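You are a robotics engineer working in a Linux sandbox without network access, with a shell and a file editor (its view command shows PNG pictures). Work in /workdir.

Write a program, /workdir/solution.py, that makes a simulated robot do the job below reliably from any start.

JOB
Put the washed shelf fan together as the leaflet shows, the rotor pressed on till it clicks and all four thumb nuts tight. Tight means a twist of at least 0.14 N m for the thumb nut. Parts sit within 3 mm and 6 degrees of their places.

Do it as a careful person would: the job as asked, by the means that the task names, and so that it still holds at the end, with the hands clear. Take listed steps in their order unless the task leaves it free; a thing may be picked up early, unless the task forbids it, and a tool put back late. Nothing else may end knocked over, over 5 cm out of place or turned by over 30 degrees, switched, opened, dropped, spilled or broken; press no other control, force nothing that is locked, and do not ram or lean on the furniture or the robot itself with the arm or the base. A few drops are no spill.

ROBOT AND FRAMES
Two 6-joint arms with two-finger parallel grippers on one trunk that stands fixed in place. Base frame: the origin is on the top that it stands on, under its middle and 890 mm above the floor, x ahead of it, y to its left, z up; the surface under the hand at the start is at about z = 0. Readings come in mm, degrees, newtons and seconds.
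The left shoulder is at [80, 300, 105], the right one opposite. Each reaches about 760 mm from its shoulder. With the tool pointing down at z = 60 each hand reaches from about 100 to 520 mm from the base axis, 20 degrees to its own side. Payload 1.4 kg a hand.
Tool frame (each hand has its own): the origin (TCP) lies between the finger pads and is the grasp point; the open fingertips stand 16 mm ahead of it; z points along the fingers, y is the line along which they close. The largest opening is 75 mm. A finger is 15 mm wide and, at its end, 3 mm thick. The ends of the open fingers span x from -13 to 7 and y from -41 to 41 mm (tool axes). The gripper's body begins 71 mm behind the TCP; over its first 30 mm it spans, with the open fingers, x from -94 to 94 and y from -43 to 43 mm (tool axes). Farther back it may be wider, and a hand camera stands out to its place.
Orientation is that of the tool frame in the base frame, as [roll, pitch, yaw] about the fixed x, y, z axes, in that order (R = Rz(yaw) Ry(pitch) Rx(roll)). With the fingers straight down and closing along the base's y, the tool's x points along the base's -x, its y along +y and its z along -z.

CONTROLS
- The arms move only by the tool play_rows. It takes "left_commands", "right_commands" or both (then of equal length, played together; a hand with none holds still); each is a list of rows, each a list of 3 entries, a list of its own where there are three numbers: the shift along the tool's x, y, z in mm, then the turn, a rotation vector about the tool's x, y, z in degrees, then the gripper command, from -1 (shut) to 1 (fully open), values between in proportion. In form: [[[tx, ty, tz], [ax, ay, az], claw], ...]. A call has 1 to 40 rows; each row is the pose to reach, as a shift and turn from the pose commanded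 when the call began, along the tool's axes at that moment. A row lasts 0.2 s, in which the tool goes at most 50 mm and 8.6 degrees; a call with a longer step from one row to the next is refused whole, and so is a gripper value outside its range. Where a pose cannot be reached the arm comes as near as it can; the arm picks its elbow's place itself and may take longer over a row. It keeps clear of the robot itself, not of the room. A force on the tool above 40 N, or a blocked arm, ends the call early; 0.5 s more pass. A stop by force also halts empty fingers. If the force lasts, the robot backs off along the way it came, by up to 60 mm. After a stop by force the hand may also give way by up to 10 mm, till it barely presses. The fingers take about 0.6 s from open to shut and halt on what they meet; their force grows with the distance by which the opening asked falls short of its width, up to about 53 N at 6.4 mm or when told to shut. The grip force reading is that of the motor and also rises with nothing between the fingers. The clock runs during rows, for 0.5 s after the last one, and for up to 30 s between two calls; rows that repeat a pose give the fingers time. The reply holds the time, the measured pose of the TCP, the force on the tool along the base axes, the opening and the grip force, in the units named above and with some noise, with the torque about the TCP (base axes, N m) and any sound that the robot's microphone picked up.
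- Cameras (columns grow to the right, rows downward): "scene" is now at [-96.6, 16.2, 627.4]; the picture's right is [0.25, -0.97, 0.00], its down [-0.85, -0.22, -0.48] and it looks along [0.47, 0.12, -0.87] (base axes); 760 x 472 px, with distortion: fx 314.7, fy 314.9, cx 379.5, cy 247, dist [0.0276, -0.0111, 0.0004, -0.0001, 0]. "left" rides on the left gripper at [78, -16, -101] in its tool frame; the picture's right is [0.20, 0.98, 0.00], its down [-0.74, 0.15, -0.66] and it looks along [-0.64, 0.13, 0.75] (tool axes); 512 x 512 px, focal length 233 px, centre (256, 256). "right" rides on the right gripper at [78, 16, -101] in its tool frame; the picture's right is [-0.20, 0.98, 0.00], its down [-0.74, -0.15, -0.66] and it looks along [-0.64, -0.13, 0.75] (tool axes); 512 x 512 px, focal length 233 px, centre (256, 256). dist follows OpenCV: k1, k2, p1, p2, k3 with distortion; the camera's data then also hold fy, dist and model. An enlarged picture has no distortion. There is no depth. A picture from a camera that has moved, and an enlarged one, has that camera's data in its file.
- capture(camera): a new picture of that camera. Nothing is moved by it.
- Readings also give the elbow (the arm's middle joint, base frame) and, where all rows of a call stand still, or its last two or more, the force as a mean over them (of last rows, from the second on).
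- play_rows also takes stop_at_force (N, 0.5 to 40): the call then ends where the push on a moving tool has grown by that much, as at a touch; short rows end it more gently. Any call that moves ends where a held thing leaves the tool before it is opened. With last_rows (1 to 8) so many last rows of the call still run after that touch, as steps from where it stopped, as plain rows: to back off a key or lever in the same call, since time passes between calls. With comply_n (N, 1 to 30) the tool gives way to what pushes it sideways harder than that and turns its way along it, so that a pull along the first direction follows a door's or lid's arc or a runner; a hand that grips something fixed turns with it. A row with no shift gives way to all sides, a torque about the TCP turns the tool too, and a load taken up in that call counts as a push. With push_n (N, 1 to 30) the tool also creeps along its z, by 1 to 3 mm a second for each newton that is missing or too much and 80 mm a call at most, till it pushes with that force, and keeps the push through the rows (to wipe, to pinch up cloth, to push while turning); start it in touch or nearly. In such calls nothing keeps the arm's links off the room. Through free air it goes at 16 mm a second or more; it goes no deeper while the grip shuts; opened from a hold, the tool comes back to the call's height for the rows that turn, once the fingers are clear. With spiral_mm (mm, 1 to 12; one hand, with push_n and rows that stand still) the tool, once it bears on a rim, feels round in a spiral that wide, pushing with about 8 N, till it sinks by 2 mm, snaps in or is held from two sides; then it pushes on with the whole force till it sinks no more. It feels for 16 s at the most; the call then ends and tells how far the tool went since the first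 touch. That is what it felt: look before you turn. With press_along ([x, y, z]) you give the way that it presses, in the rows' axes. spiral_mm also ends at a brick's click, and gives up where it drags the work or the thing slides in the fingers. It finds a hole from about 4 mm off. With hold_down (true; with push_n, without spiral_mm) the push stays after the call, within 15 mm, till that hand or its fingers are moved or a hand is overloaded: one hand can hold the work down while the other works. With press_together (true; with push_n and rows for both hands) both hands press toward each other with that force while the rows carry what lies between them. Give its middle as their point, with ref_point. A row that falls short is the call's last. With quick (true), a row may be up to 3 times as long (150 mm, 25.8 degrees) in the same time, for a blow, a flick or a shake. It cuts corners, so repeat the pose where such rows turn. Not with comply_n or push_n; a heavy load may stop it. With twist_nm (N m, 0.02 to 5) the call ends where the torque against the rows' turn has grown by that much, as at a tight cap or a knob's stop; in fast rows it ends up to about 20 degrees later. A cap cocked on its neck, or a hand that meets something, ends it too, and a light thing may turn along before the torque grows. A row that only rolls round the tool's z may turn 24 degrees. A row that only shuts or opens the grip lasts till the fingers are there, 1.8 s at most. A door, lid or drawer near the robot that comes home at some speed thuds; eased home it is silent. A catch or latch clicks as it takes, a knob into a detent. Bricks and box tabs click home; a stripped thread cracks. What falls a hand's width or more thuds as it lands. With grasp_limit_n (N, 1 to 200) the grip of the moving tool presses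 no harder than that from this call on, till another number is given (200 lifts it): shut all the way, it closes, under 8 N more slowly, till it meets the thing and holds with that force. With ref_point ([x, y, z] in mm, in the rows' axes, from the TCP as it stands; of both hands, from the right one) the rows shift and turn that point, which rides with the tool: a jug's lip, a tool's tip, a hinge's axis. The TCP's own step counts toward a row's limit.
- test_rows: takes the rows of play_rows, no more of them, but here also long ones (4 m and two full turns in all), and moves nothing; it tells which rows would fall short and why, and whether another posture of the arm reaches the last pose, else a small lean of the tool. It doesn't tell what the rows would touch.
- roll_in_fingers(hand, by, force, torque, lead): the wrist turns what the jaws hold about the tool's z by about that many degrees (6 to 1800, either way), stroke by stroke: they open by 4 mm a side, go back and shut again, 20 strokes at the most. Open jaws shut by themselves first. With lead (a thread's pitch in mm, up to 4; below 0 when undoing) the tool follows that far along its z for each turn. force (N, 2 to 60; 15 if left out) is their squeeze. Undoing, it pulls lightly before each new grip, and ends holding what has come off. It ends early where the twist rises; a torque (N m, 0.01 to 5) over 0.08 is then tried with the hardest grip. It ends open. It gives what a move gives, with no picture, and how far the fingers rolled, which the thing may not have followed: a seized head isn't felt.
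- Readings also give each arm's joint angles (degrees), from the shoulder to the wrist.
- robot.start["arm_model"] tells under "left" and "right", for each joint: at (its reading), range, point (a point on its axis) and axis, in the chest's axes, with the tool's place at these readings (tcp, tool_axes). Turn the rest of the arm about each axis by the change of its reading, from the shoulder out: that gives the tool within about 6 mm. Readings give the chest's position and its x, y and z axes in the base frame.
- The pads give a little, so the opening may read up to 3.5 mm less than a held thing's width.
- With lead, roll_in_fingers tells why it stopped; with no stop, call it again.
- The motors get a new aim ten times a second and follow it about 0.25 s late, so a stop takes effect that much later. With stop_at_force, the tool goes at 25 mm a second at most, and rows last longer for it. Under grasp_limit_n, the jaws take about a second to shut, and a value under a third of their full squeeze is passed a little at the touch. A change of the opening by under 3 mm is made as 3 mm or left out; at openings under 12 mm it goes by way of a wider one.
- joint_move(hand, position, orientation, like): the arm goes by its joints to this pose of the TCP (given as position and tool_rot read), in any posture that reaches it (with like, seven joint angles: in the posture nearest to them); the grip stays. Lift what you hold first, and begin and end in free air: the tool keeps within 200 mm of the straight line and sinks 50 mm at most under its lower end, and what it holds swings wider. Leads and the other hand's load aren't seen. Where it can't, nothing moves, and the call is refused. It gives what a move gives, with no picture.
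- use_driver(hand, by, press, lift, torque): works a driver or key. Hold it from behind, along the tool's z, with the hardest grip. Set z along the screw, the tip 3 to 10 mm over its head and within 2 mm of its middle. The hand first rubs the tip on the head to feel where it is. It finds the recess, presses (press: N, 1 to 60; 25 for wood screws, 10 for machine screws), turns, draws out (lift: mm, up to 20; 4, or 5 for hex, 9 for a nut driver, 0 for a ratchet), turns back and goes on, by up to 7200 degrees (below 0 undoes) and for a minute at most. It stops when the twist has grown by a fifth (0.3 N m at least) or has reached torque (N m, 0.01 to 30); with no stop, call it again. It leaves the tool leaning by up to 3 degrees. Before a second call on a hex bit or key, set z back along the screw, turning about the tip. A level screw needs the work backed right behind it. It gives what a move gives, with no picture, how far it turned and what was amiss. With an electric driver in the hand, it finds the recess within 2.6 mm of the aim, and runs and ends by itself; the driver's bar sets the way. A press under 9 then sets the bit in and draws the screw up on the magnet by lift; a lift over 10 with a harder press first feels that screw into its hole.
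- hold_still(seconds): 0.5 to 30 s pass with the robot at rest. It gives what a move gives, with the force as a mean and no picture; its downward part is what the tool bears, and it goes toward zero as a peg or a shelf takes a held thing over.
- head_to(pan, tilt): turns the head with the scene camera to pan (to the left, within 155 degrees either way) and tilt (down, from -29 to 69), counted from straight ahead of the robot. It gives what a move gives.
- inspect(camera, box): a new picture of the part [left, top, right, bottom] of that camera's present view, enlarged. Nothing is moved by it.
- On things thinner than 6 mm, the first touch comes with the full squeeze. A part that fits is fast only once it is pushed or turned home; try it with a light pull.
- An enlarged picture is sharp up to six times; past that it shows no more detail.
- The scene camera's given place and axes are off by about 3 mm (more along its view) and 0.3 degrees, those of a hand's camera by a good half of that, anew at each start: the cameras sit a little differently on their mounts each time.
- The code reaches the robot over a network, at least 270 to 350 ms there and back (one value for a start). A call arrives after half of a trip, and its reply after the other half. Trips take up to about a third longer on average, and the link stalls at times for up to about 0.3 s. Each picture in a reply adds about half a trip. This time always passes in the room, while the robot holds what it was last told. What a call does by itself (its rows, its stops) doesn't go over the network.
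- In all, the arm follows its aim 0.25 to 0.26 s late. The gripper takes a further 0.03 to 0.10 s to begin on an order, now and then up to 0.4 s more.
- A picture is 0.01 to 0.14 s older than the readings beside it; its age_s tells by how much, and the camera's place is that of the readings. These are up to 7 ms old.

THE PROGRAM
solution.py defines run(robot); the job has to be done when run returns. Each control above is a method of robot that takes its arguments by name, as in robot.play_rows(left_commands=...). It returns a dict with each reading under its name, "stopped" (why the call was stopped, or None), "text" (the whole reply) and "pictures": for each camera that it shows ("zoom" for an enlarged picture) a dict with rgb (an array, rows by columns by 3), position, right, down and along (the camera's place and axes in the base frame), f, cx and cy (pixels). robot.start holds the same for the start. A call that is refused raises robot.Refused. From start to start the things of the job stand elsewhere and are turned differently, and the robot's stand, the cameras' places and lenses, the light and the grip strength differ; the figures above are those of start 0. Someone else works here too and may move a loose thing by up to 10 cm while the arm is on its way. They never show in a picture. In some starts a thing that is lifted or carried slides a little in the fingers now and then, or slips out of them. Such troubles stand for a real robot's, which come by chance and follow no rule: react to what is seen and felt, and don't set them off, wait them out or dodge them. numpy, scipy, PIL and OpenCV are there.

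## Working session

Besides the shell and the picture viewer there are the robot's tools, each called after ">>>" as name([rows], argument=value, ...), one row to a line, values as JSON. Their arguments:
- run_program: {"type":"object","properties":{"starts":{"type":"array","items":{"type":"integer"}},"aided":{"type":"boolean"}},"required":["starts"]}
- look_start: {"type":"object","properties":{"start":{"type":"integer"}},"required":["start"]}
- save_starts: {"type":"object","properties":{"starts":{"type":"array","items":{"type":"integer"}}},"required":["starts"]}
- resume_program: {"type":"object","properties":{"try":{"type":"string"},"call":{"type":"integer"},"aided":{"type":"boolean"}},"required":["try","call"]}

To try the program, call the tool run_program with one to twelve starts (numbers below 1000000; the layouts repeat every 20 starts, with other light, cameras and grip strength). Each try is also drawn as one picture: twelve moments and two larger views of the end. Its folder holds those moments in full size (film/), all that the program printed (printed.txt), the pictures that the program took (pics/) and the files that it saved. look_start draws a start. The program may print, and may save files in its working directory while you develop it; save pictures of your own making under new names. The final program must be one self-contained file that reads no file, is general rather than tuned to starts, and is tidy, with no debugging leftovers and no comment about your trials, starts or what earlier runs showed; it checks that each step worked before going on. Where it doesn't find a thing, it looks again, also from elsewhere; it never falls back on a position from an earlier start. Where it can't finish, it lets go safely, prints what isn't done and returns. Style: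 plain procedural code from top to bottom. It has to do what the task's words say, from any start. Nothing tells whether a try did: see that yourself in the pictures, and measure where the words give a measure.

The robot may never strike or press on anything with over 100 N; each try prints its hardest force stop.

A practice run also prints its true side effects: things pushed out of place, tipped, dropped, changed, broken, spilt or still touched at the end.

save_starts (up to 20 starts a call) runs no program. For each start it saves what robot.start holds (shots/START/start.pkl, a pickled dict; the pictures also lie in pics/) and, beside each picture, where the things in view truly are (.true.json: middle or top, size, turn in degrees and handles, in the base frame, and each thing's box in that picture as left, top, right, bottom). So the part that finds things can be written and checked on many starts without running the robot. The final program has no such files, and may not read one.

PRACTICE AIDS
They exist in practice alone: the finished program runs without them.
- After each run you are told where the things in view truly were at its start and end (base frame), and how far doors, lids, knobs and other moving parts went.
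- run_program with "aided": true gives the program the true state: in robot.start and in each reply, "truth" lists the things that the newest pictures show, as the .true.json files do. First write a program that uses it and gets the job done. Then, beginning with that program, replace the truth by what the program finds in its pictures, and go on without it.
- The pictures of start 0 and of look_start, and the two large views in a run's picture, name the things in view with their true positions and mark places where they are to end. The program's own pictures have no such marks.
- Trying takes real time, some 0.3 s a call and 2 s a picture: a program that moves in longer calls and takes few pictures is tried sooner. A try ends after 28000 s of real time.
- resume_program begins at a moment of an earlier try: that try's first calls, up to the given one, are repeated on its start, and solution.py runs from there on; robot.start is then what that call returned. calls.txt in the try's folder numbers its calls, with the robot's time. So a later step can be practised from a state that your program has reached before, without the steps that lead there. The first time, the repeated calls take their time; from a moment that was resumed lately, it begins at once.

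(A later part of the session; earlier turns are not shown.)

```bash
cd /workdir; ls; ls dev; ls runs | tail -30; cat runs/027_start93/log.txt | head -100
```

```text
__pycache__
ckpt
dev
mont.py
pics
runs
shots
solution.py
start0
__pycache__
build.py
calib.py
data.py
dbg.py
devlog.py
driver.py
final.py
fits.py
fits2.py
header.txt
kin.py
layouts.pkl
lib.py
mk.sh
mklay.py
nuts.pkl
old
p1_geom.py
p2_shapes.py
p3_fit.py
p4_arm.py
p5_look.py
p6_plan.py
p7_survey.py
p8_hand.py
p9_run.py
resume.py
sv.py
t1.py
t10.py
t11.py
t12.py
t13.py
t14.py
t15.py
t16.py
t17.py
t2.py
t20.py
t21.py
t22.py
t23.py
t24.py
t25.py
t26.py
t27.py
t28.py
t29.py
t3.py
t30.py
t31.py
t4.py
t5.py
t6.py
t7.py
t8.py
t9.py
vis0.py
021_start42
022_start42
023_start42
024_start60
024_start61
024_start62
024_start63
024_start64
024_start65
024_start66
024_start67
024_start68
024_start69
024_start70
024_start71
025_start61
026_start80
026_start87
027_start80
027_start81
027_start82
027_start83
027_start86
027_start88
027_start90
027_start92
027_start93
027_start96
027_start97
027_start98
   0    0.0       fit 1 fin 1.00 [-3.  -0.9 -2.  -0.  -0.   0. ]
   0    0.0       fit 2 fin 0.96 [-0.  -2.   0.5 -0.   0.   0. ]
   6    8.3       fit 3 hou 0.88 [-2.   0.2  1.3 -0.  -0.4 -0.2]
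   7    8.3       fit 4 fil 0.92 [  1.9  -0.4   1.8   0.   -0.4 -54.2]
   7    8.3       fit 5 fil 0.91 [ 2.2  0.2  4.2 10.5  5.2 35.6]
   8    8.3       fit 6 rot 0.96 [  0.6  -1.4   2.    0.1  -0.5 -14.7]
   8    8.3       fit 7 rot 0.96 [ -1.2  -2.2   4.3  11.6  -4.1 -14.7]
   9    8.3       fit 8 gua 0.80 [ -0.9  -1.3   1.3   1.1  -0.9 -39.1]
   9    8.3       fit 9 gua 0.41 [ -0.2  -2.8  -0.4  -1.8   2.1 -33.5]
  10    8.3       fit 10 nut 0.88 [-4.5  1.4  3.6 -0.3  0.3  0. ]
  10    8.3       fit 11 nut 0.55 [ 3.9  1.3 -6.   0.2 -0.1  0. ]
  10    8.3       fit 12 nut 0.68 [-6.2  0.8  5.1 17.5 -3.4 -0.6]
  10    8.3      nut shares [0.88, 0.55, 0.68]
  11    8.3       fit 13 nut 0.90 [-2.  -0.4  1.7  0.  -0.3  0. ]
  11    8.3       fit 14 nut 0.56 [ 2.9 -0.4 -5.8  0.1 -0.9 -0. ]
  11    8.3       fit 15 nut 0.50 [-8.   0.6  5.4  2.  -4.4  0. ]
  11    8.3      nut shares [0.9, 0.56, 0.5]
  12    8.3       fit 16 nut 0.97 [ 5.9 -1.   3.7 -0.1 -1.   0. ]
  12    8.3       fit 17 nut 0.59 [-5.4 -0.9 -7.1  0.2 -1.4 -0. ]
  12    8.3       fit 18 nut 0.40 [  -5.5    0.9   12.1 -179.1   -0.    -0.4]
  12    8.3      nut shares [0.97, 0.59, 0.4]
  13    8.3       fit 19 nut 0.92 [ 1.7  0.4 12.2 -0.5 -1.5 -0. ]
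  13    8.3       fit 20 nut 0.56 [ -1.6   0.5 -14.4   0.6  -2.1   0. ]
  13    8.3       fit 21 nut 0.31 [  1.5   4.7   7.  159.2  -1.1  -6. ]
  13    8.3      nut shares [0.92, 0.56, 0.31]
  13    8.3    survey [('filter', array([ 198., -161.,   12.]), 0), ('rotor', array([213., 114.,  12.]), 1), ('guard', array([ 408., -387.,   12.]), 1), ('nut', array([ 453., -159.,   12.]), 0), ('nut', array([365.,  -2.,  12.]), 0), ('nut', array([232., -58.,  12.]), 0), ('nut', array([187., -67.,  -0.]), 0)]
  13    8.3 PLAN rotor right 0.3 [212.7 114.   12. ] direct
  15   25.6       fit 22 hou 0.88 [ 7.1 19.4  5.6  2.7 -4.8  5.6]
  15   25.6    anchor right [ 8.1 19.   5.6  2.6 -4.9  2.6] bias [-2.3  4.  -3.9  5.4 -0.1  0.4]
  17   28.8       fit 23 hou 0.85 [-0.4  0.6 -1.4  0.1  0.1  0. ]
  17   28.8    anchor right [-0.4  0.6 -1.4  0.1  0.1  0. ] bias [-2.3  4.  -4.2  5.7  0.   0.4]
  19   31.0       fit 24 hou 0.87 [ 0.3 -0.1  0.6 -0.  -0.   0. ]
  19   31.0    anchor right [ 0.3 -0.1  0.6 -0.  -0.   0. ] bias [-2.3  4.  -4.   5.6 -0.   0.4]
  21   35.3       fit 25 rot 0.86 [ 1.7  7.1 -5.8  0.2  0.6  3.6]
  22   37.8       settle [ 1.6 -0.5  2.3] [ 0.1 -0.3 -0.2]
  23   39.0       settle [-0.1 -0.8 -1.2] [0.  0.3 0.1]
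  24   39.0       fit 26 rot 0.86 [-1.7  1.  -0.9  0.1  0.2  0.2]
  25   41.1       settle [ 0.7 -1.7 -2.1] [-0.3  0.1 -0.1]
  26   42.3       settle [1.2 1.  2.9] [ 0.4 -0.1 -0. ]
  27   43.5       settle [ 0.4  0.7 -2. ] [ 0.2 -0.1 -0.2]
  27   43.5    grasp error [-0.6 -0.1  2.1  0.1 -0.2  0.2]
  30   47.0       fit 27 rot 0.88 [-0.2 -1.6  0.4 -0.4 -0.3  2.5]
  30   47.0    held 40.8 [ 1.9  0.1 -1.9 -0.2  0.4 -2.6]
  32   51.9       fit 28 rot 0.89 [ 0.2  0.1 -0.1 -0.1  0.1  0.1]
  33   54.1       settle [-0.2 -0.5  1.6] [0.2 0.1 0. ]
  34   55.3       settle [-0.7  0.2 -1.3] [0.1 0.2 0.1]
  35   56.6       settle [-1.  -0.2 -0.7] [0.  0.2 0.1]
  36   57.8       settle [-0.8 -0.1 -0.6] [-0.   0.2  0.1]
  37   59.9    gate 34 [0. 0.] [0.8 1.6] 27.3 [ 0.3 -0.9  1. ]
  38   61.1       settle [-0.5 -0.2 -0.7] [-0.2 -0.  -0.2]
  39   63.1    gate 22 [0. 0.] [0.3 1.4] 15.2 [-0.8  1.1  0.4]
  41   66.2       touch 3 2.9 [-0.2  0.2  2.2]
  42   67.7       touch 7 6.1 [-1.4 -2.   5. ]
  43   68.9    rests [-0.1  0.8  0.6  0.2 -0.1  0. ]
  47   74.9       fit 29 hou 0.79 [-1.3 -0.1 -1.9 -0.2  0.7 -0. ]
  47   74.9    anchor right [-1.3 -0.1 -1.9 -0.2  0.7 -0. ] bias [-2.3  3.3 -3.6  5.2  0.2  0.4]
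  48   74.9       fit 30 rot 0.89 [ 0.4  0.1  1.2  0.2 -0.5 -2.5]
  48   74.9    seen rotor 0.89 [-0.   0.1  7. ] [0.3 0.2 6.2] 0.6
  49   78.8       settle [ 0.7  1.5 -0.9] [ 0.2 -0.  -0. ]
  50   80.0       settle [-0.9 -0.2 -0.3] [-0.1  0.1 -0. ]
  51   81.7    press 0 [-1.5  0.5 -0.6 -0.1 -0.1 -0.2] [0.4 0.3 1.8] 
  52   83.3    press 7 [-1.5  0.3 -0.   0.  -0.4 -0.1] [2.4 1.4 8.8] 
  53   85.0    press 14 [-1.7  0.5  0.4 -0.1 -0.7 -0.1] [ 1.5  1.9 10.8] 
  54   86.6    press 21 [-1.6  0.3  0.9  0.  -1.  -0.1] [ 2.8  0.9 14.9] 
  55   88.2    press 28 [-1.4  0.3  1.6  0.  -1.5 -0.1] [ 2.   1.6 17.7] 
  56   89.9    [play_rows] None ['heard: snap']
  56   89.9    press 35 [-1.1  0.3  2.7  0.  -1.8 -0.1] [ 1.1  1.3 20. ] heard: snap
  57   91.3 DONE rotor
CKPT 1 call 57
  57   91.3 PLAN filter right 1.0 [ 198.2 -160.7   12. ] direct
  59   94.7       fit 31 hou 0.79 [-2.2 -0.4 -0.4  0.9  0.3  0.1]
  59   94.7    anchor right [-2.2 -0.4 -0.4  0.9  0.3  0.1] bias [-1.7  4.  -4.8  5.8  1.   1.1]
  61   97.0       fit 32 hou 0.78 [ 1.   0.3  0.8 -0.1 -0.2  0. ]
  61   97.0    anchor right [ 1.   0.3  0.8 -0.1 -0.2  0. ] bias [-1.8  3.9 -4.4  5.6  0.8  1. ]
  63  102.1       fit 33 fil 0.91 [-5.5 10.6  8.9 -0.7  0.1  3.8]
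  64  104.4       settle [-0.7  0.4 -0.1] [0.1 0.2 0.3]
  65  104.4       fit 34 fil 0.90 [-0.8  0.8 -1.1  0.1  0.  -0. ]
  66  106.5       settle [-0.5 -0.6  0.7] [0.  0.1 0.1]
  66  106.5    grasp error [ 0.7  0.4 -0.6 -0.1  0.  -0.1]
  69  109.9       fit 35 fil 0.92 [-0.3  0.5 -0.1  0.2 -0.1 -0.1]
  69  109.9    held 3.0 [-1.4  0.1  0.3  0.1 -0.2  0.1]
  71  115.0       fit 36 fil 0.84 [-0.1  0.5 -0.3 -0.1  0.2  0.1]
  72  117.0       settle [-0.5  0.8 -0.8] [ 0.  -0.  -0.2]
  73  118.2       settle [-1.1 -0.3 -0.1] [-0.   0.2  0.3]
  74  119.5       settle [-0.3 -0.  -0. ] [-0.1 -0.   0. ]
  75  121.5    gate 64 [0. 0.] [-0.   0.6] 57.4 [ 0.6 -0.3  1.4]
  77  125.0       touch 3 1.8 [-1.  -0.8  0.8]
  78  126.5       touch 7 5.4 [2.2 1.4 5.7]
  79  127.7    rests [-0.4  0.  -0.3 -0.2 -0.1  0.2]
  83  134.3       fit 37 fil+hou 0.72 [ 1.5 -0.   0.9 -0.7 -0.1  0. ]
  83  134.3    anchor right [ 1.5 -0.   0.9 -0.7 -0.1  0. ] bias [-2.2  3.3 -3.4  5.   0.2  0.7]
  84  134.3       fit 38 fil 0.87 [ 0.5  0.  -0.4  0.2  0.   0.1]
  84  134.3    seen filter 0.87 [ 0.  -0.1 38.5] [ 0.5  0.  37.6] 0.2
  84  134.3 DONE filter
CKPT 2 call 84
  84  134.3 PLAN guard right 0.0 [ 407.8 -387.3   12. ] direct
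  86  138.1       fit 39 fil+hou 0.72 [-0.1  0.6 -1.3  0.   0.   0.1]
  86  138.1    anchor right [-0.1  0.6 -1.3  0.   0.   0.1] bias [-2.3  3.3 -3.7  5.3  0.2  0.7]
  88  140.5       fit 40 fil+hou 0.74 [-0.   0.3  0.8  0.1 -0.  -0. ]
  88  140.5    anchor right [-0.   0.3  0.8  0.1 -0.  -0. ] bias [-2.3  3.3 -3.6  5.2  0.2  0.7]
```

```bash
cd /workdir/dev; cat p7*.py
```

```text
# ---------------------------------------------------------------- finding the things

YAWS = dict(rotor=range(0, 52, 4), filter=range(0, 90, 5), guard=range(0, 90, 2))
NUT_MIDDLE = Z * 8
GUARD_TOP = BOARD_TOP + 53


def past_board(job, point):
    """How far a point lies beyond the board's edge (below 0: inside), and the way out there."""
    local = apply(inv(job.housing), point)[:2]
    over = np.abs(local) - BOARD
    out = np.maximum(over, 0) if over.max() > 0 else np.eye(2)[over.argmax()]
    return over.max(), job.housing[:3, :3] @ unit(np.r_[out * np.sign(local), 0])


def ground(job, point):
    return BOARD_TOP * (past_board(job, point)[0] < 2)


def on_leaflet(job, view, point):
    """Whether the sight line to this point meets the leaflet, whose drawings look like the parts."""
    eye, end = apply(inv(job.housing), [view["pose"][:3, 3], point])
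    before, behind = leaflet_depth(eye), leaflet_depth(end)
    crossing = eye + (end - eye) * min(1, before / (before - behind))
    return end[0] > BOARD[0] + 3 and abs(crossing[1] - job.leaflet_y) < 215


def find_leaflet(job, view):
    """Measure where along the board's far edge the leaflet stands, by its printed lines."""
    places, up = np.arange(-520, 520), np.arange(15, 75)[:, None]
    points = np.stack(np.broadcast_arrays(BOARD[0] + 0.59 * up, places, 0.81 * up - BOARD_TOP), -1)
    pixels = project(view, apply(job.housing, points)).astype(np.float32)
    grey = cv2.remap(view["rgb"].mean(-1), pixels[..., 0], pixels[..., 1], cv2.INTER_LINEAR, borderMode=cv2.BORDER_REPLICATE)
    lines = cv2.morphologyEx(grey, cv2.MORPH_BLACKHAT, np.ones((7, 7))) > 0.2 * grey + 12
    printed = np.minimum(lines.sum(0), 1.0) - 0.4
    job.leaflet_y = places[np.convolve(printed, np.ones(405), "same").argmax()]


def nut_pose(middle, yaw, tilt):
    turn = rot(Z * yaw) @ rot(Y * tilt)
    return frame(middle - turn @ NUT_MIDDLE, turn)


def resting_nut(place, pose):
    """A nut lying at this place, the way up that it has in pose."""
    tilt = 90 * round(angle(pose[:3, 2], Z) / 90)
    return nut_pose(place + Z * (10 if tilt == 90 else 7.5), heading(pose[:3, 2]) * (tilt == 90), tilt)


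def rest_height(job, pose):
    """The height of a large part's underside: flat, over the board's edge, or propped up by something."""
    over, tilt = past_board(job, pose[:3, 3])[0], angle(pose[:3, 2], Z)
    if pose[2, 3] > 45 or tilt > 20 or (tilt > 4 and over < -20):
        return max(pose[2, 3], BOARD_TOP)
    return BOARD_TOP * (over < 25) if tilt < 4 else max(0, BOARD_TOP - max(0, over) * np.tan(np.radians(tilt)))


def at_rest(job, kind, pose):
    """A pose measured with the arm, brought down or up to what the part lies on."""
    if kind != "nut":
        return shifted(pose, Z * (rest_height(job, pose) - pose[2, 3]))
    middle = apply(pose, NUT_MIDDLE)
    return resting_nut(middle * [1, 1, 0] + Z * (GUARD_TOP if middle[2] > 50 else ground(job, middle)), pose)


def along_sight(view, point, z):
    return on_level(view, project(view, point), z)


def measure_nut(view, middle, radius, covers):
    """Fit a nut near this point in each way that it can lie: upright, upside down, on its side."""
    ways = [[nut_pose(middle, 0, 0)], [nut_pose(middle, 0, 180)], [nut_pose(middle, yaw, 90) for yaw in range(0, 360, 20)]]
    fits = [locate(view, [("nut", HERE)], guesses, radius, GRAIN["nut"], covers, (5, 5, 5, 2.5, 2.5, 0.5), 3) for guesses in ways]
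    dbg("     nut shares", [round(f[1], 2) for f in fits])  #dbg
    return fits[np.argmax(np.add([share for _, share in fits], [0, 0.04, 0]))]


def brass_spots(job, view):
    """Where brass of about a nut's size shows in a picture, the largest spot first."""
    red, green, blue = np.moveaxis(cv2.GaussianBlur(view["rgb"], (0, 0), 0.7), -1, 0)
    yellow = (green - blue) / (red + 25)
    brass = (yellow > max(0.12, np.percentile(yellow, 90)) + 0.08) & (red > 0.95 * green)
    brass = cv2.morphologyEx(brass.astype(np.uint8), cv2.MORPH_CLOSE, np.ones((7, 7)))
    _, _, stats, centres = cv2.connectedComponentsWithStats(brass)
    spots = []
    for (_, _, width, height, area), pixel in zip(stats[1:], centres[1:]):
        point = on_level(view, pixel, BOARD_TOP + 8)
        size = (np.linalg.norm(point - view["pose"][:3, 3]) / view["f"]) ** 2 * area
        if 30 < size < 1500 and past_board(job, point)[0] < 220 and not on_leaflet(job, view, point):
            spots.append((size, point))
    return [point for _, point in sorted(spots, key=lambda item: -item[0])[:9]]


def missing(job, kind):
    count = sum(part.kind == kind for part in job.loose) + sum(k == kind for k, _ in job.done)
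    return (4 if kind == "nut" else 1) - count


def find_nuts(job, view, close_up):
    for point in brass_spots(job, view):
        known = [part.pose for part in job.loose if part.kind == "nut"] + [job.housing @ p for k, p in job.done if k == "nut"]
        pixel = project(view, point)
        apart = [np.linalg.norm(on_level(view, pixel, middle[2]) - middle) for middle in (apply(p, NUT_MIDDLE) for p in known)]
        if missing(job, "nut") == 0 or min(apart, default=99) < 16:
            continue
        floor = ground(job, point)
        on_top = apply(inv(job.housing), on_level(view, pixel, GUARD_TOP + 8))
        if np.abs(on_top[:2]).max() < 60:
            if "guard" not in dict(job.done) or np.linalg.norm(np.abs(on_top[:2]) - 52.5) < 8:
                continue
            floor = GUARD_TOP
        point = on_level(view, pixel, floor + 8)
        near = close_up(bounds("nut", frame(point), 20))
        pose, share = measure_nut(near, point, 10, fan_covers(job))
        if share > 0.55:
            middle = along_sight(near, apply(pose, NUT_MIDDLE), floor + 10 - 2.5 * abs(pose[2, 2]))
            job.loose.append(SimpleNamespace(kind="nut", pose=resting_nut(np.r_[middle[:2], floor], pose)))


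def likely_places(view, targets, middle, yaws):
    """The places, best first, where the outlines show anywhere around middle."""
    grid = sorted(((x, y) for x in range(-220, 221, 110) for y in range(-330, 331, 110)), key=np.linalg.norm)
    guesses = [frame(middle + [x, y, 0], rot(Z * yaw)) for x, y in grid for yaw in yaws]
    places = []
    for pose in search(view, targets, guesses, 60, 2.5, (), 200):
        if all(np.linalg.norm(pose[:3, 3] - other) > 40 for other in places):
            places.append(pose[:3, 3])
    return places


def resting_poses(job, view, kind, point):
    """The ways in which a large part that shows at this point can lie: flat, or over the board's edge."""
    over, out = past_board(job, point)
    ways = [(BOARD_TOP, 0)] * int(over < 12) + [(BOARD_TOP - 3, 12)] * int(-15 < over < 85) + [(0, 0)] * int(over > 40)
    return [turned(frame(along_sight(view, point, z), rot(np.cross(Z, out) * tilt)), YAWS[kind]) for z, tilt in ways]


def accept(job, view, kind, pose, share):
    """Note a large part, if it fits well and most of it is in the picture."""
    pixels = project(view, bounds(kind, pose))
    if share < 0.5 or np.all((pixels > 0) & (pixels < view["size"]), 1).mean() < 0.6 or on_leaflet(job, view, pose[:3, 3]):
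        return False
    place = along_sight(view, pose[:3, 3], rest_height(job, pose))
    job.loose.append(SimpleNamespace(kind=kind, pose=frame(place, pose[:3, :3])))
    return True


def find_part(job, view, close_up, kind):
    others = [part.pose[:3, 3] for part in job.loose if part.kind != "nut"] + [job.housing[:3, 3]]
    places = [point for point in likely_places(view, [(kind, HERE)], job.housing[:3, 3], YAWS[kind][::len(YAWS[kind]) // 6])
              if min(np.linalg.norm(point - others, axis=1)) > 85 and not on_leaflet(job, view, point)]
    for point in places[:3]:
        near = close_up(bounds(kind, frame(point), 20))
        fits = [locate(near, [(kind, HERE)], guesses, 18, GRAIN[kind], fan_covers(job), (5, 5, 2, 2, 2, 4))
                for guesses in resting_poses(job, near, kind, point)]
        if accept(job, near, kind, *max(fits, key=lambda item: item[1])):
            return True
    return False


def fit_leaning(view, kind, pose, radius, covers):
    """The best fit for a part whose tilt is only roughly known."""
    best = pose, 0.0
    for by in (12, 8, 4):
        found = locate(view, [(kind, HERE)], wobbled(best[0], by), radius, GRAIN[kind], covers, (6, 6, 6, 4, 4, 4), 10)
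        best = max(best, found, key=lambda item: item[1])
    return best


def find_fallen(job, close_up, kind):
    """Look for a large part that leans against the fan, or lies on top of it."""
    ways = [(125, 12, 12), (110, 20, 24), (95, 35, 38), (85, 45, 54), (25, 60, 12), (0, 30, 20)]
    guesses = [job.housing @ frame(polar(away, side, z), rot(polar(tilt, side + 90)) @ rot(Z * yaw))
               for (away, z, tilt), side, yaw in product(ways, range(0, 360, 30), YAWS[kind][::len(YAWS[kind]) // 5])]
    view = close_up(bounds("housing", job.housing, 90))
    pose, share = locate(view, [(kind, HERE)], guesses, 40, GRAIN[kind], fan_covers(job), (6, 6, 6, 5, 5, 5), 12)
    if share > 0.35:
        view = close_up(bounds(kind, pose, 20))
        accept(job, view, kind, *fit_leaning(view, kind, pose, 15, fan_covers(job)))


def find_housing(job, view, close_up):
    """The housing stands level in its nest, in the middle of the board."""
    targets = fan_shapes(job.done)
    for point in likely_places(view, rough_shapes(targets), np.array([330, 0, BOARD_TOP]), (-12, 0, 12))[:2]:
        near = close_up(bounds("housing", frame(point), 10))
        pose, share = locate(near, targets, turned(frame(point), range(-18, 19, 6)), 18, slack=(5, 5, 3, 0.3, 0.3, 3))
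        if share > 0.42:
            job.housing = frame(along_sight(near, pose[:3, 3], BOARD_TOP), rot(Z * heading(pose[:3, 0])))
            return


def outlooks(job):
    """Pictures of the work place, each with a function that enlarges a part of it: first from the
    head, turned several ways, then from the hands."""
    for arm in job.arms:
        park(arm)
    for pan in (0, 25, -25):
        job.robot.head_to(pan=pan, tilt=58)
        lens = make_view(job.robot.capture(camera="scene")["pictures"]["scene"])

        def close_up(points):
            return make_view(job.robot.inspect(camera="scene", box=zoom_box(lens, points, 1 / 6))["pictures"]["zoom"])

        for middle in (0, -250, 250) if pan == 0 else (pan * 10,):
            yield close_up([[x, middle + side * y, 0] for x, y in ((90, 330), (560, 400)) for side in (-1, 1)]), close_up
    for arm in job.arms if job.housing is not None else ():
        side = np.sign(arm.points[0][1])
        for x, y in ((40, 40), (-130, 40), (0, 220), (-130, 220)):
            place = apply(job.housing, [x, side * y, 170])
            travel(job, arm, frame(place, down(heading(place - arm.points[0]))))
            yield look(arm, bounds("housing", frame(place * [1, 1, 0]), 400)), lambda points: look(arm, points)


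def survey(job, kinds):
    """Look for the housing and for the parts of these kinds, as far as their places aren't known."""
    for view, close_up in outlooks(job):
        if job.housing is None:
            find_housing(job, view, close_up)
            if job.housing is None:
                continue
            find_leaflet(job, view)
        for kind in kinds:
            if missing(job, kind) and kind == "nut":
                find_nuts(job, view, close_up)
            elif missing(job, kind) and not find_part(job, view, close_up, kind) and kind in job.handled:
                find_fallen(job, close_up, kind)
        dbg("   survey", [(p.kind, p.pose[:3, 3].round(), round(angle(p.pose[:3, 2], Z))) for p in job.loose])  #dbg
        if not any(missing(job, kind) for kind in kinds):
            break
    if job.housing is None:
        raise Mishap("the fan's housing is not to be seen")
```

```bash
cd /workdir/dev; cat p8*.py p9*.py
```

```text
# ---------------------------------------------------------------- taking and fitting a part

TIGHT = 0.14


def get_bearings(job, arm):
    """An arm's first sight of the fan, from high enough for its readings to be well off."""
    toward = unit((job.housing[:3, 3] - arm.points[0]) * [1, 1, 0])
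    for back, height, lean in ((10, 125, 15), (50, 150, 5), (0, 110, 25)):
        if not arm.anchored:
            travel(job, arm, frame(job.housing[:3, 3] + Z * height - toward * back, down(heading(toward), lean)))
            arm.anchored = anchor(job, arm, 40)
    if not arm.anchored:
        raise Mishap(f"the {arm.hand} hand's camera doesn't find the fan")


def forget(job, part):
    job.loose = [other for other in job.loose if other is not part]


def see_part(job, arm, part, radius):
    """Measure a lying part's pose with the hand's camera; of a nut, also which way it lies."""
    kind = part.kind
    view = look(arm, bounds(kind, part.pose, radius))
    covers = own_covers(arm) + fan_covers(job)
    if kind == "nut":
        pose, share = measure_nut(view, apply(part.pose, NUT_MIDDLE), radius, covers)
    elif angle(part.pose[:3, 2], Z) > 18:
        pose, share = fit_leaning(view, kind, part.pose, radius, covers)
    else:
        guesses = turned(part.pose, (0, -4, 4) if radius > 10 else [0])
        pose, share = locate(view, [(kind, HERE)], guesses, radius, GRAIN[kind], covers, (5, 5, 5, 3, 3, 3))
    if share < 0.53:
        forget(job, part)
        arm.poor_views.append(view["pose"][:3, 3])
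        raise Mishap(f"the {kind} isn't where it was")
    part.pose = pose


def check_held(arm):
    part = arm.held
    by_ends = abs(part.in_hand[1, 2]) > 0.7
    if abs(arm.width - (14 if by_ends else GRIP_WIDTH[part.kind])) > 2.2 or not see_held(arm):
        raise Mishap(f"the {part.kind} isn't properly in the fingers")


def take(job, arm, part, grasp):
    """Pick the part up by this grasp. False if it turns out to lie so that the grasp has to be chosen anew."""
    kind, planned = part.kind, part.pose
    up = Z if kind == "nut" else planned[:3, 2]
    set_claw(arm, OPENING[kind])
    travel(job, arm, shifted(planned @ grasp, up * 40))
    for radius, height, within in ((24, 17, 1.5), (7, 0, 1.0)):
        see_part(job, arm, part, radius)
        change = untwist(inv(planned) @ part.pose)
        if np.linalg.norm(change[:3]) > 20 or np.linalg.norm(change[3:]) > 12:
            part.pose = at_rest(job, kind, part.pose)
            lift(arm, 20)
            return False
        settle(arm, shifted(part.pose @ grasp, up * height), within, 3)
    dbg("   grasp error", untwist(inv(part.pose @ grasp) @ tool(arm)))  #dbg
    grip(arm, 0)
    forget(job, part)
    job.handled.add(kind)
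    part.in_hand = inv(tool(arm)) @ part.pose
    part.pose = at_rest(job, kind, part.pose)
    arm.held = part
    lift(arm, 25)
    check_held(arm)
    dbg("   held", arm.width, untwist(part.in_hand @ grasp))  #dbg
    return True


def let_go(arm, kind):
    grip(arm, OPENING[kind])
    arm.held = None
    lift(arm, 20)


def put_down(job, arm, stand):
    """Set the held part down with the tool in this pose, by touch."""
    part = arm.held
    travel(job, arm, shifted(stand, Z * 16))
    touch_down(arm, stand, range(-4, 21, 4))
    part.pose = at_rest(job, part.kind, tool(arm) @ part.in_hand)
    job.loose.append(part)
    let_go(arm, part.kind)


def above_gate(job, seat, gate, by):
    return shifted(seat, Z * (job.housing[2, 3] + gate + by - seat[2, 3]))


def sight_seat(job, arm, kind, seat, grasp):
    """Bring the hand to where it holds a part over its seat, and correct the arm by the sight of the fan there."""
    goal = above_gate(job, seat, GATES[kind][0], 12) @ grasp
    travel(job, arm, shifted(goal, Z * 10))
    seen = anchor(job, arm, 28) or anchor(job, arm, 40)
    if seen:
        move(arm, goal)
    if not (seen and anchor(job, arm, 10)):
        raise Mishap("the hand's camera doesn't find the fan")


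def held_height(job, arm):
    return (tool(arm) @ arm.held.in_hand)[2, 3] - job.housing[2, 3]


def feel_through(job, arm, seat, gate, radius):
    """Let the held part down past a narrow place; where it catches, raise it and try a little to each side."""
    over = above_gate(job, seat, gate, 3) @ inv(arm.held.in_hand)
    settle(arm, over, 0.8, 5)
    aside = np.zeros(3)
    for turn in range(7):
        top = shifted(over, aside)
        up = straight(arm, tool(arm), shifted(tool(arm), Z * (top[2, 3] - tool(arm)[2, 3])), true_joints(arm), 3) * (turn > 0)
        follow(arm, up + straight(arm, top, shifted(top, -Z * 10), true_joints(arm), 2.5), free=False)
        off = (tool(arm) @ arm.held.in_hand)[:3, 3] - seat[:3, 3]
        dbg("   gate", gate, aside[:2], off[:2], round(held_height(job, arm), 1), arm.force)  #dbg
        if held_height(job, arm) < gate - 3.2:
            return np.hypot(*off[:2]) < 5.5
        first = heading(-off) if turn == 0 else first
        aside = polar(radius, first + (0, 60, -60, 120, -120, 180, 0)[turn])
    return False


def comes_to_rest(job, arm, seat):
    """Lower the held part till it is borne; a nut goes as far as its thread begins. Returns whether
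    that is at the right height."""
    part = arm.held
    rest = shifted(seat, Z * (5.5 if part.kind == "nut" else 0))
    move(arm, shifted(rest, Z * 1.5) @ inv(part.in_hand), 4, free=False)
    touch_down(arm, rest @ inv(part.in_hand), (3, 7))
    dbg("   rests", untwist(inv(rest) @ tool(arm) @ part.in_hand))  #dbg
    return abs((tool(arm) @ part.in_hand)[2, 3] - rest[2, 3]) < 4.2


def fit_held(job, arm, seat):
    """Bring the held part onto its seat and let go of it. A large part hides the fan from the hand's camera."""
    part = arm.held
    kind = part.kind
    if kind != "nut":
        travel(job, arm, above_gate(job, seat, GATES[kind][0], 22) @ inv(part.in_hand))
    for radius in (1.8, 3.2, 2.2):
        if kind == "nut":
            sight_seat(job, arm, kind, seat, inv(part.in_hand))
        check_held(arm)
        if np.isinf(pose_costs(job, arm, [shifted(seat, Z * 4) @ inv(part.in_hand)], OPENING[kind], 5)[0]):
            raise Mishap(f"the {kind} has slid too far in the fingers")
        if all(feel_through(job, arm, seat, gate, radius) for gate in GATES[kind]) and comes_to_rest(job, arm, seat):
            return let_go(arm, kind)
        ease_off(arm)
        lift(arm, GATES[kind][0] + 14 - held_height(job, arm))
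    raise Mishap(f"the {kind} won't go on")


def set_part(job, kind, spot):
    """Bring a part of this kind to its seat, by way of other places where that is needed."""
    for _ in range(7):
        if missing(job, kind):
            survey(job, [kind])
        if not any(part.kind == kind for part in job.loose):
            raise Mishap(f"the {kind} is not to be seen")
        plan = plan_move(job, kind, spot)
        arm = plan.arm
        dbg("PLAN", kind, arm.hand, round(plan.cost, 1), plan.part.pose[:3, 3], "direct" if plan.stand is None else plan.stand[:3, 3])  #dbg
        get_bearings(job, arm)
        if plan.stand is None and kind != "nut":
            set_claw(arm, OPENING[kind])
            sight_seat(job, arm, kind, plan.seat, plan.grasp)
        if not take(job, arm, plan.part, plan.grasp):
            continue
        if plan.stand is None:
            return fit_held(job, arm, plan.seat)
        put_down(job, arm, plan.stand)
    raise Mishap(f"the {kind} can't be brought into a good position")


def seen_height(job, arm, kind, spot):
    """How high a part sits on the fan, as the hand's camera sees it; None if it isn't there or sits askew."""
    place = frame(spot + Z * (SEAT[kind] + (3 if kind == "nut" else 0)))
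    if not anchor(job, arm, 25, [(kind, place)]):
        return None
    view = look(arm, bounds(kind, job.housing @ place, 8))
    guesses = turned(job.housing @ place, YAWS[kind] if kind == "rotor" else [0])
    pose, share = locate(view, [(kind, HERE)], guesses, 6, GRAIN[kind], own_covers(arm) + fan_covers(job), (2,) * 6)
    inside = NUT_MIDDLE if kind == "nut" else Z * 5
    eye, middle = apply(inv(job.housing), [view["pose"][:3, 3], apply(pose, inside)]) - spot
    ray = middle - eye
    nearest = eye - ray * (eye[:2] @ ray[:2]) / (ray[:2] @ ray[:2])
    dbg("   seen", kind, round(share, 2), nearest - inside, middle - inside, round(angle(pose[:3, 2], Z), 1))  #dbg
    if share < 0.5 or np.hypot(*nearest[:2]) > 3 or angle(pose[:3, 2], Z) > 6:
        return None
    return middle[2] - inside[2]


def is_seated(job, kind, spot):
    """Go above the part's seat, ready to work on it, and see whether it is there."""
    arm, poses = plan_work(job, kind, spot)
    get_bearings(job, arm)
    set_claw(arm, OPENING["nut"])
    travel(job, arm, shifted(poses[0], Z * (45 if kind == "rotor" else 32)))
    height = seen_height(job, arm, kind, spot)
    return height is not None and -3.5 < height - SEAT[kind] < (11 if kind == "nut" else 3.5)


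def clicked(job):
    return any(sound in arm.heard for arm in job.arms for sound in ("snap", "click"))


def press_rotor(job, spot):
    """Press on the hub with the fingertips, harder and harder till it clicks."""
    arm, (pose,) = plan_work(job, "rotor", spot)
    set_claw(arm, 18)
    settle(arm, shifted(pose, Z * 7), 1.5, 3)
    for depth in range(0, 100, 7):
        if clicked(job) or arm.force[2] > 33:
            break
        sink(arm, pose, depth, 7)
        dbg("   press", depth, untwist(inv(pose) @ tool(arm)), arm.force, arm.heard)  #dbg
    move(arm, shifted(pose, Z * 15))
    if not clicked(job):
        raise Mishap("the rotor hasn't clicked")


def twist_nut(arm, path):
    """Take hold of the nut and turn it along path. Returns whether the turn was cut short because
    the fingers slid round it; their limited grip keeps the twist from harming the thread."""
    slid = False
    try:
        follow(arm, path, False, 0, grasp_limit_n=55, quick=True)
    except Mishap as stop:
        slid = "held thing" in str(stop)
        if not slid:
            raise
    if abs(arm.width - GRIP_WIDTH["nut"]) > 2.5:
        raise Mishap("the nut isn't between the fingers")
    return slid


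def tighten_nut(job, spot):
    """Spin the nut down stroke by stroke, till two strokes in a row end with well over the twist needed."""
    arm, poses = plan_work(job, "nut", spot)
    settle(arm, poses[0], 1.5, 2)
    drift, twists, resists = np.zeros(3), [0], False
    for _ in range(26):
        path = solve(arm, [shifted(pose, drift * k / (len(poses) - 1)) for k, pose in enumerate(poses)])[0]
        slid = twist_nut(arm, path[:13:2] if resists else path[::4])
        twists = [twists[-1], arm.torque[2]]
        reached = np.abs(path[:, 5] - true_joints(arm)[5]).argmin()
        dbg("   stroke", resists, slid, reached * 5, apply(inv(job.housing) @ tool(arm), PINCH) - spot, drift, arm.force, arm.torque[2].round(2), arm.width, arm.lag[5].round(2))  #dbg
        if min(twists) > TIGHT + 0.03 and np.mean(twists) > TIGHT + 0.08:
            break
        if not (resists or slid):
            drift += 0.7 * (tool(arm) - forward(arm, path[-1]))[:3, 3] * [1, 1, 0]
        resists = slid or twists[-1] > TIGHT + 0.03
        follow(arm, list(path[reached::-4]) + [path[0]], opening=OPENING["nut"], quick=True)
    else:
        raise Mishap("the nut doesn't get tight")
    grip(arm, OPENING["nut"])
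    lift(arm, 30)
    height = seen_height(job, arm, "nut", spot)
    if height is None or height > SEAT["nut"] + 3:
        raise Mishap("the nut isn't down on the guard")


# ---------------------------------------------------------------- the job


def free_hands(job):
    """Put down what a hand still holds, and draw the fingers up from whatever they stand around."""
    for arm in job.arms:
        if arm.parked:
            continue
        ease_off(arm)
        if arm.held and arm.width > 1.5:
            put_down(job, arm, plan_put_back(job, arm))
            continue
        arm.held = None
        if arm.claw == -1:
            grip(arm, arm.width + 14)
        lift(arm, 20)


def do_step(job, kind, spot, attempt):
    """Fit one part. Later attempts begin by seeing how things stand; one of them measures all anew."""
    if attempt > 0:
        free_hands(job)
    if attempt == 3:
        job.housing = None
        for arm in job.arms:
            arm.anchored = False
    if job.housing is None:
        survey(job, [other for other in ("filter", "rotor", "guard", "nut") if other not in job.handled])
    if not (attempt > 0 and is_seated(job, kind, spot)):
        set_part(job, kind, spot)
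        if not is_seated(job, kind, spot):
            raise Mishap(f"the {kind} doesn't sit in its place")
    if kind == "rotor":
        press_rotor(job, spot)
    if kind == "nut":
        tighten_nut(job, spot)
    job.loose = [part for part in job.loose if part.kind != kind or kind == "nut"]
    job.done.append((kind, frame(spot + Z * SEAT[kind])))


def run(robot):
    job = SimpleNamespace(robot=robot, arms=[make_arm(robot, hand) for hand in ("left", "right")],
                          housing=None, leaflet_y=0, loose=[], handled=set(), done=[])
    for arm in job.arms:
        find_mount(arm)
    steps = [(kind, np.zeros(3)) for kind in ("rotor", "filter", "guard")] + [("nut", studs()[k]) for k in (0, 3, 1, 2)]
    for kind, spot in steps:
        for attempt in range(7):
            try:
                do_step(job, kind, spot, attempt)
                dbg("DONE", kind)  #dbg
                break
            except (Mishap, robot.Refused) as trouble:
                print(f"Trouble with the {kind}: {trouble}.")
                dbg("MISHAP", kind, trouble)  #dbg
        else:
            break
    for ending in (lambda: free_hands(job), lambda: park(job.arms[0]), lambda: park(job.arms[1])):
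        try:
            ending()
        except (Mishap, robot.Refused) as trouble:
            print(f"Trouble in clearing the hands: {trouble}.")
    left = [kind for kind, _ in steps[len(job.done):]]
    print("Not done: " + ", ".join(left) + "." if left else "The fan is put together.")
```

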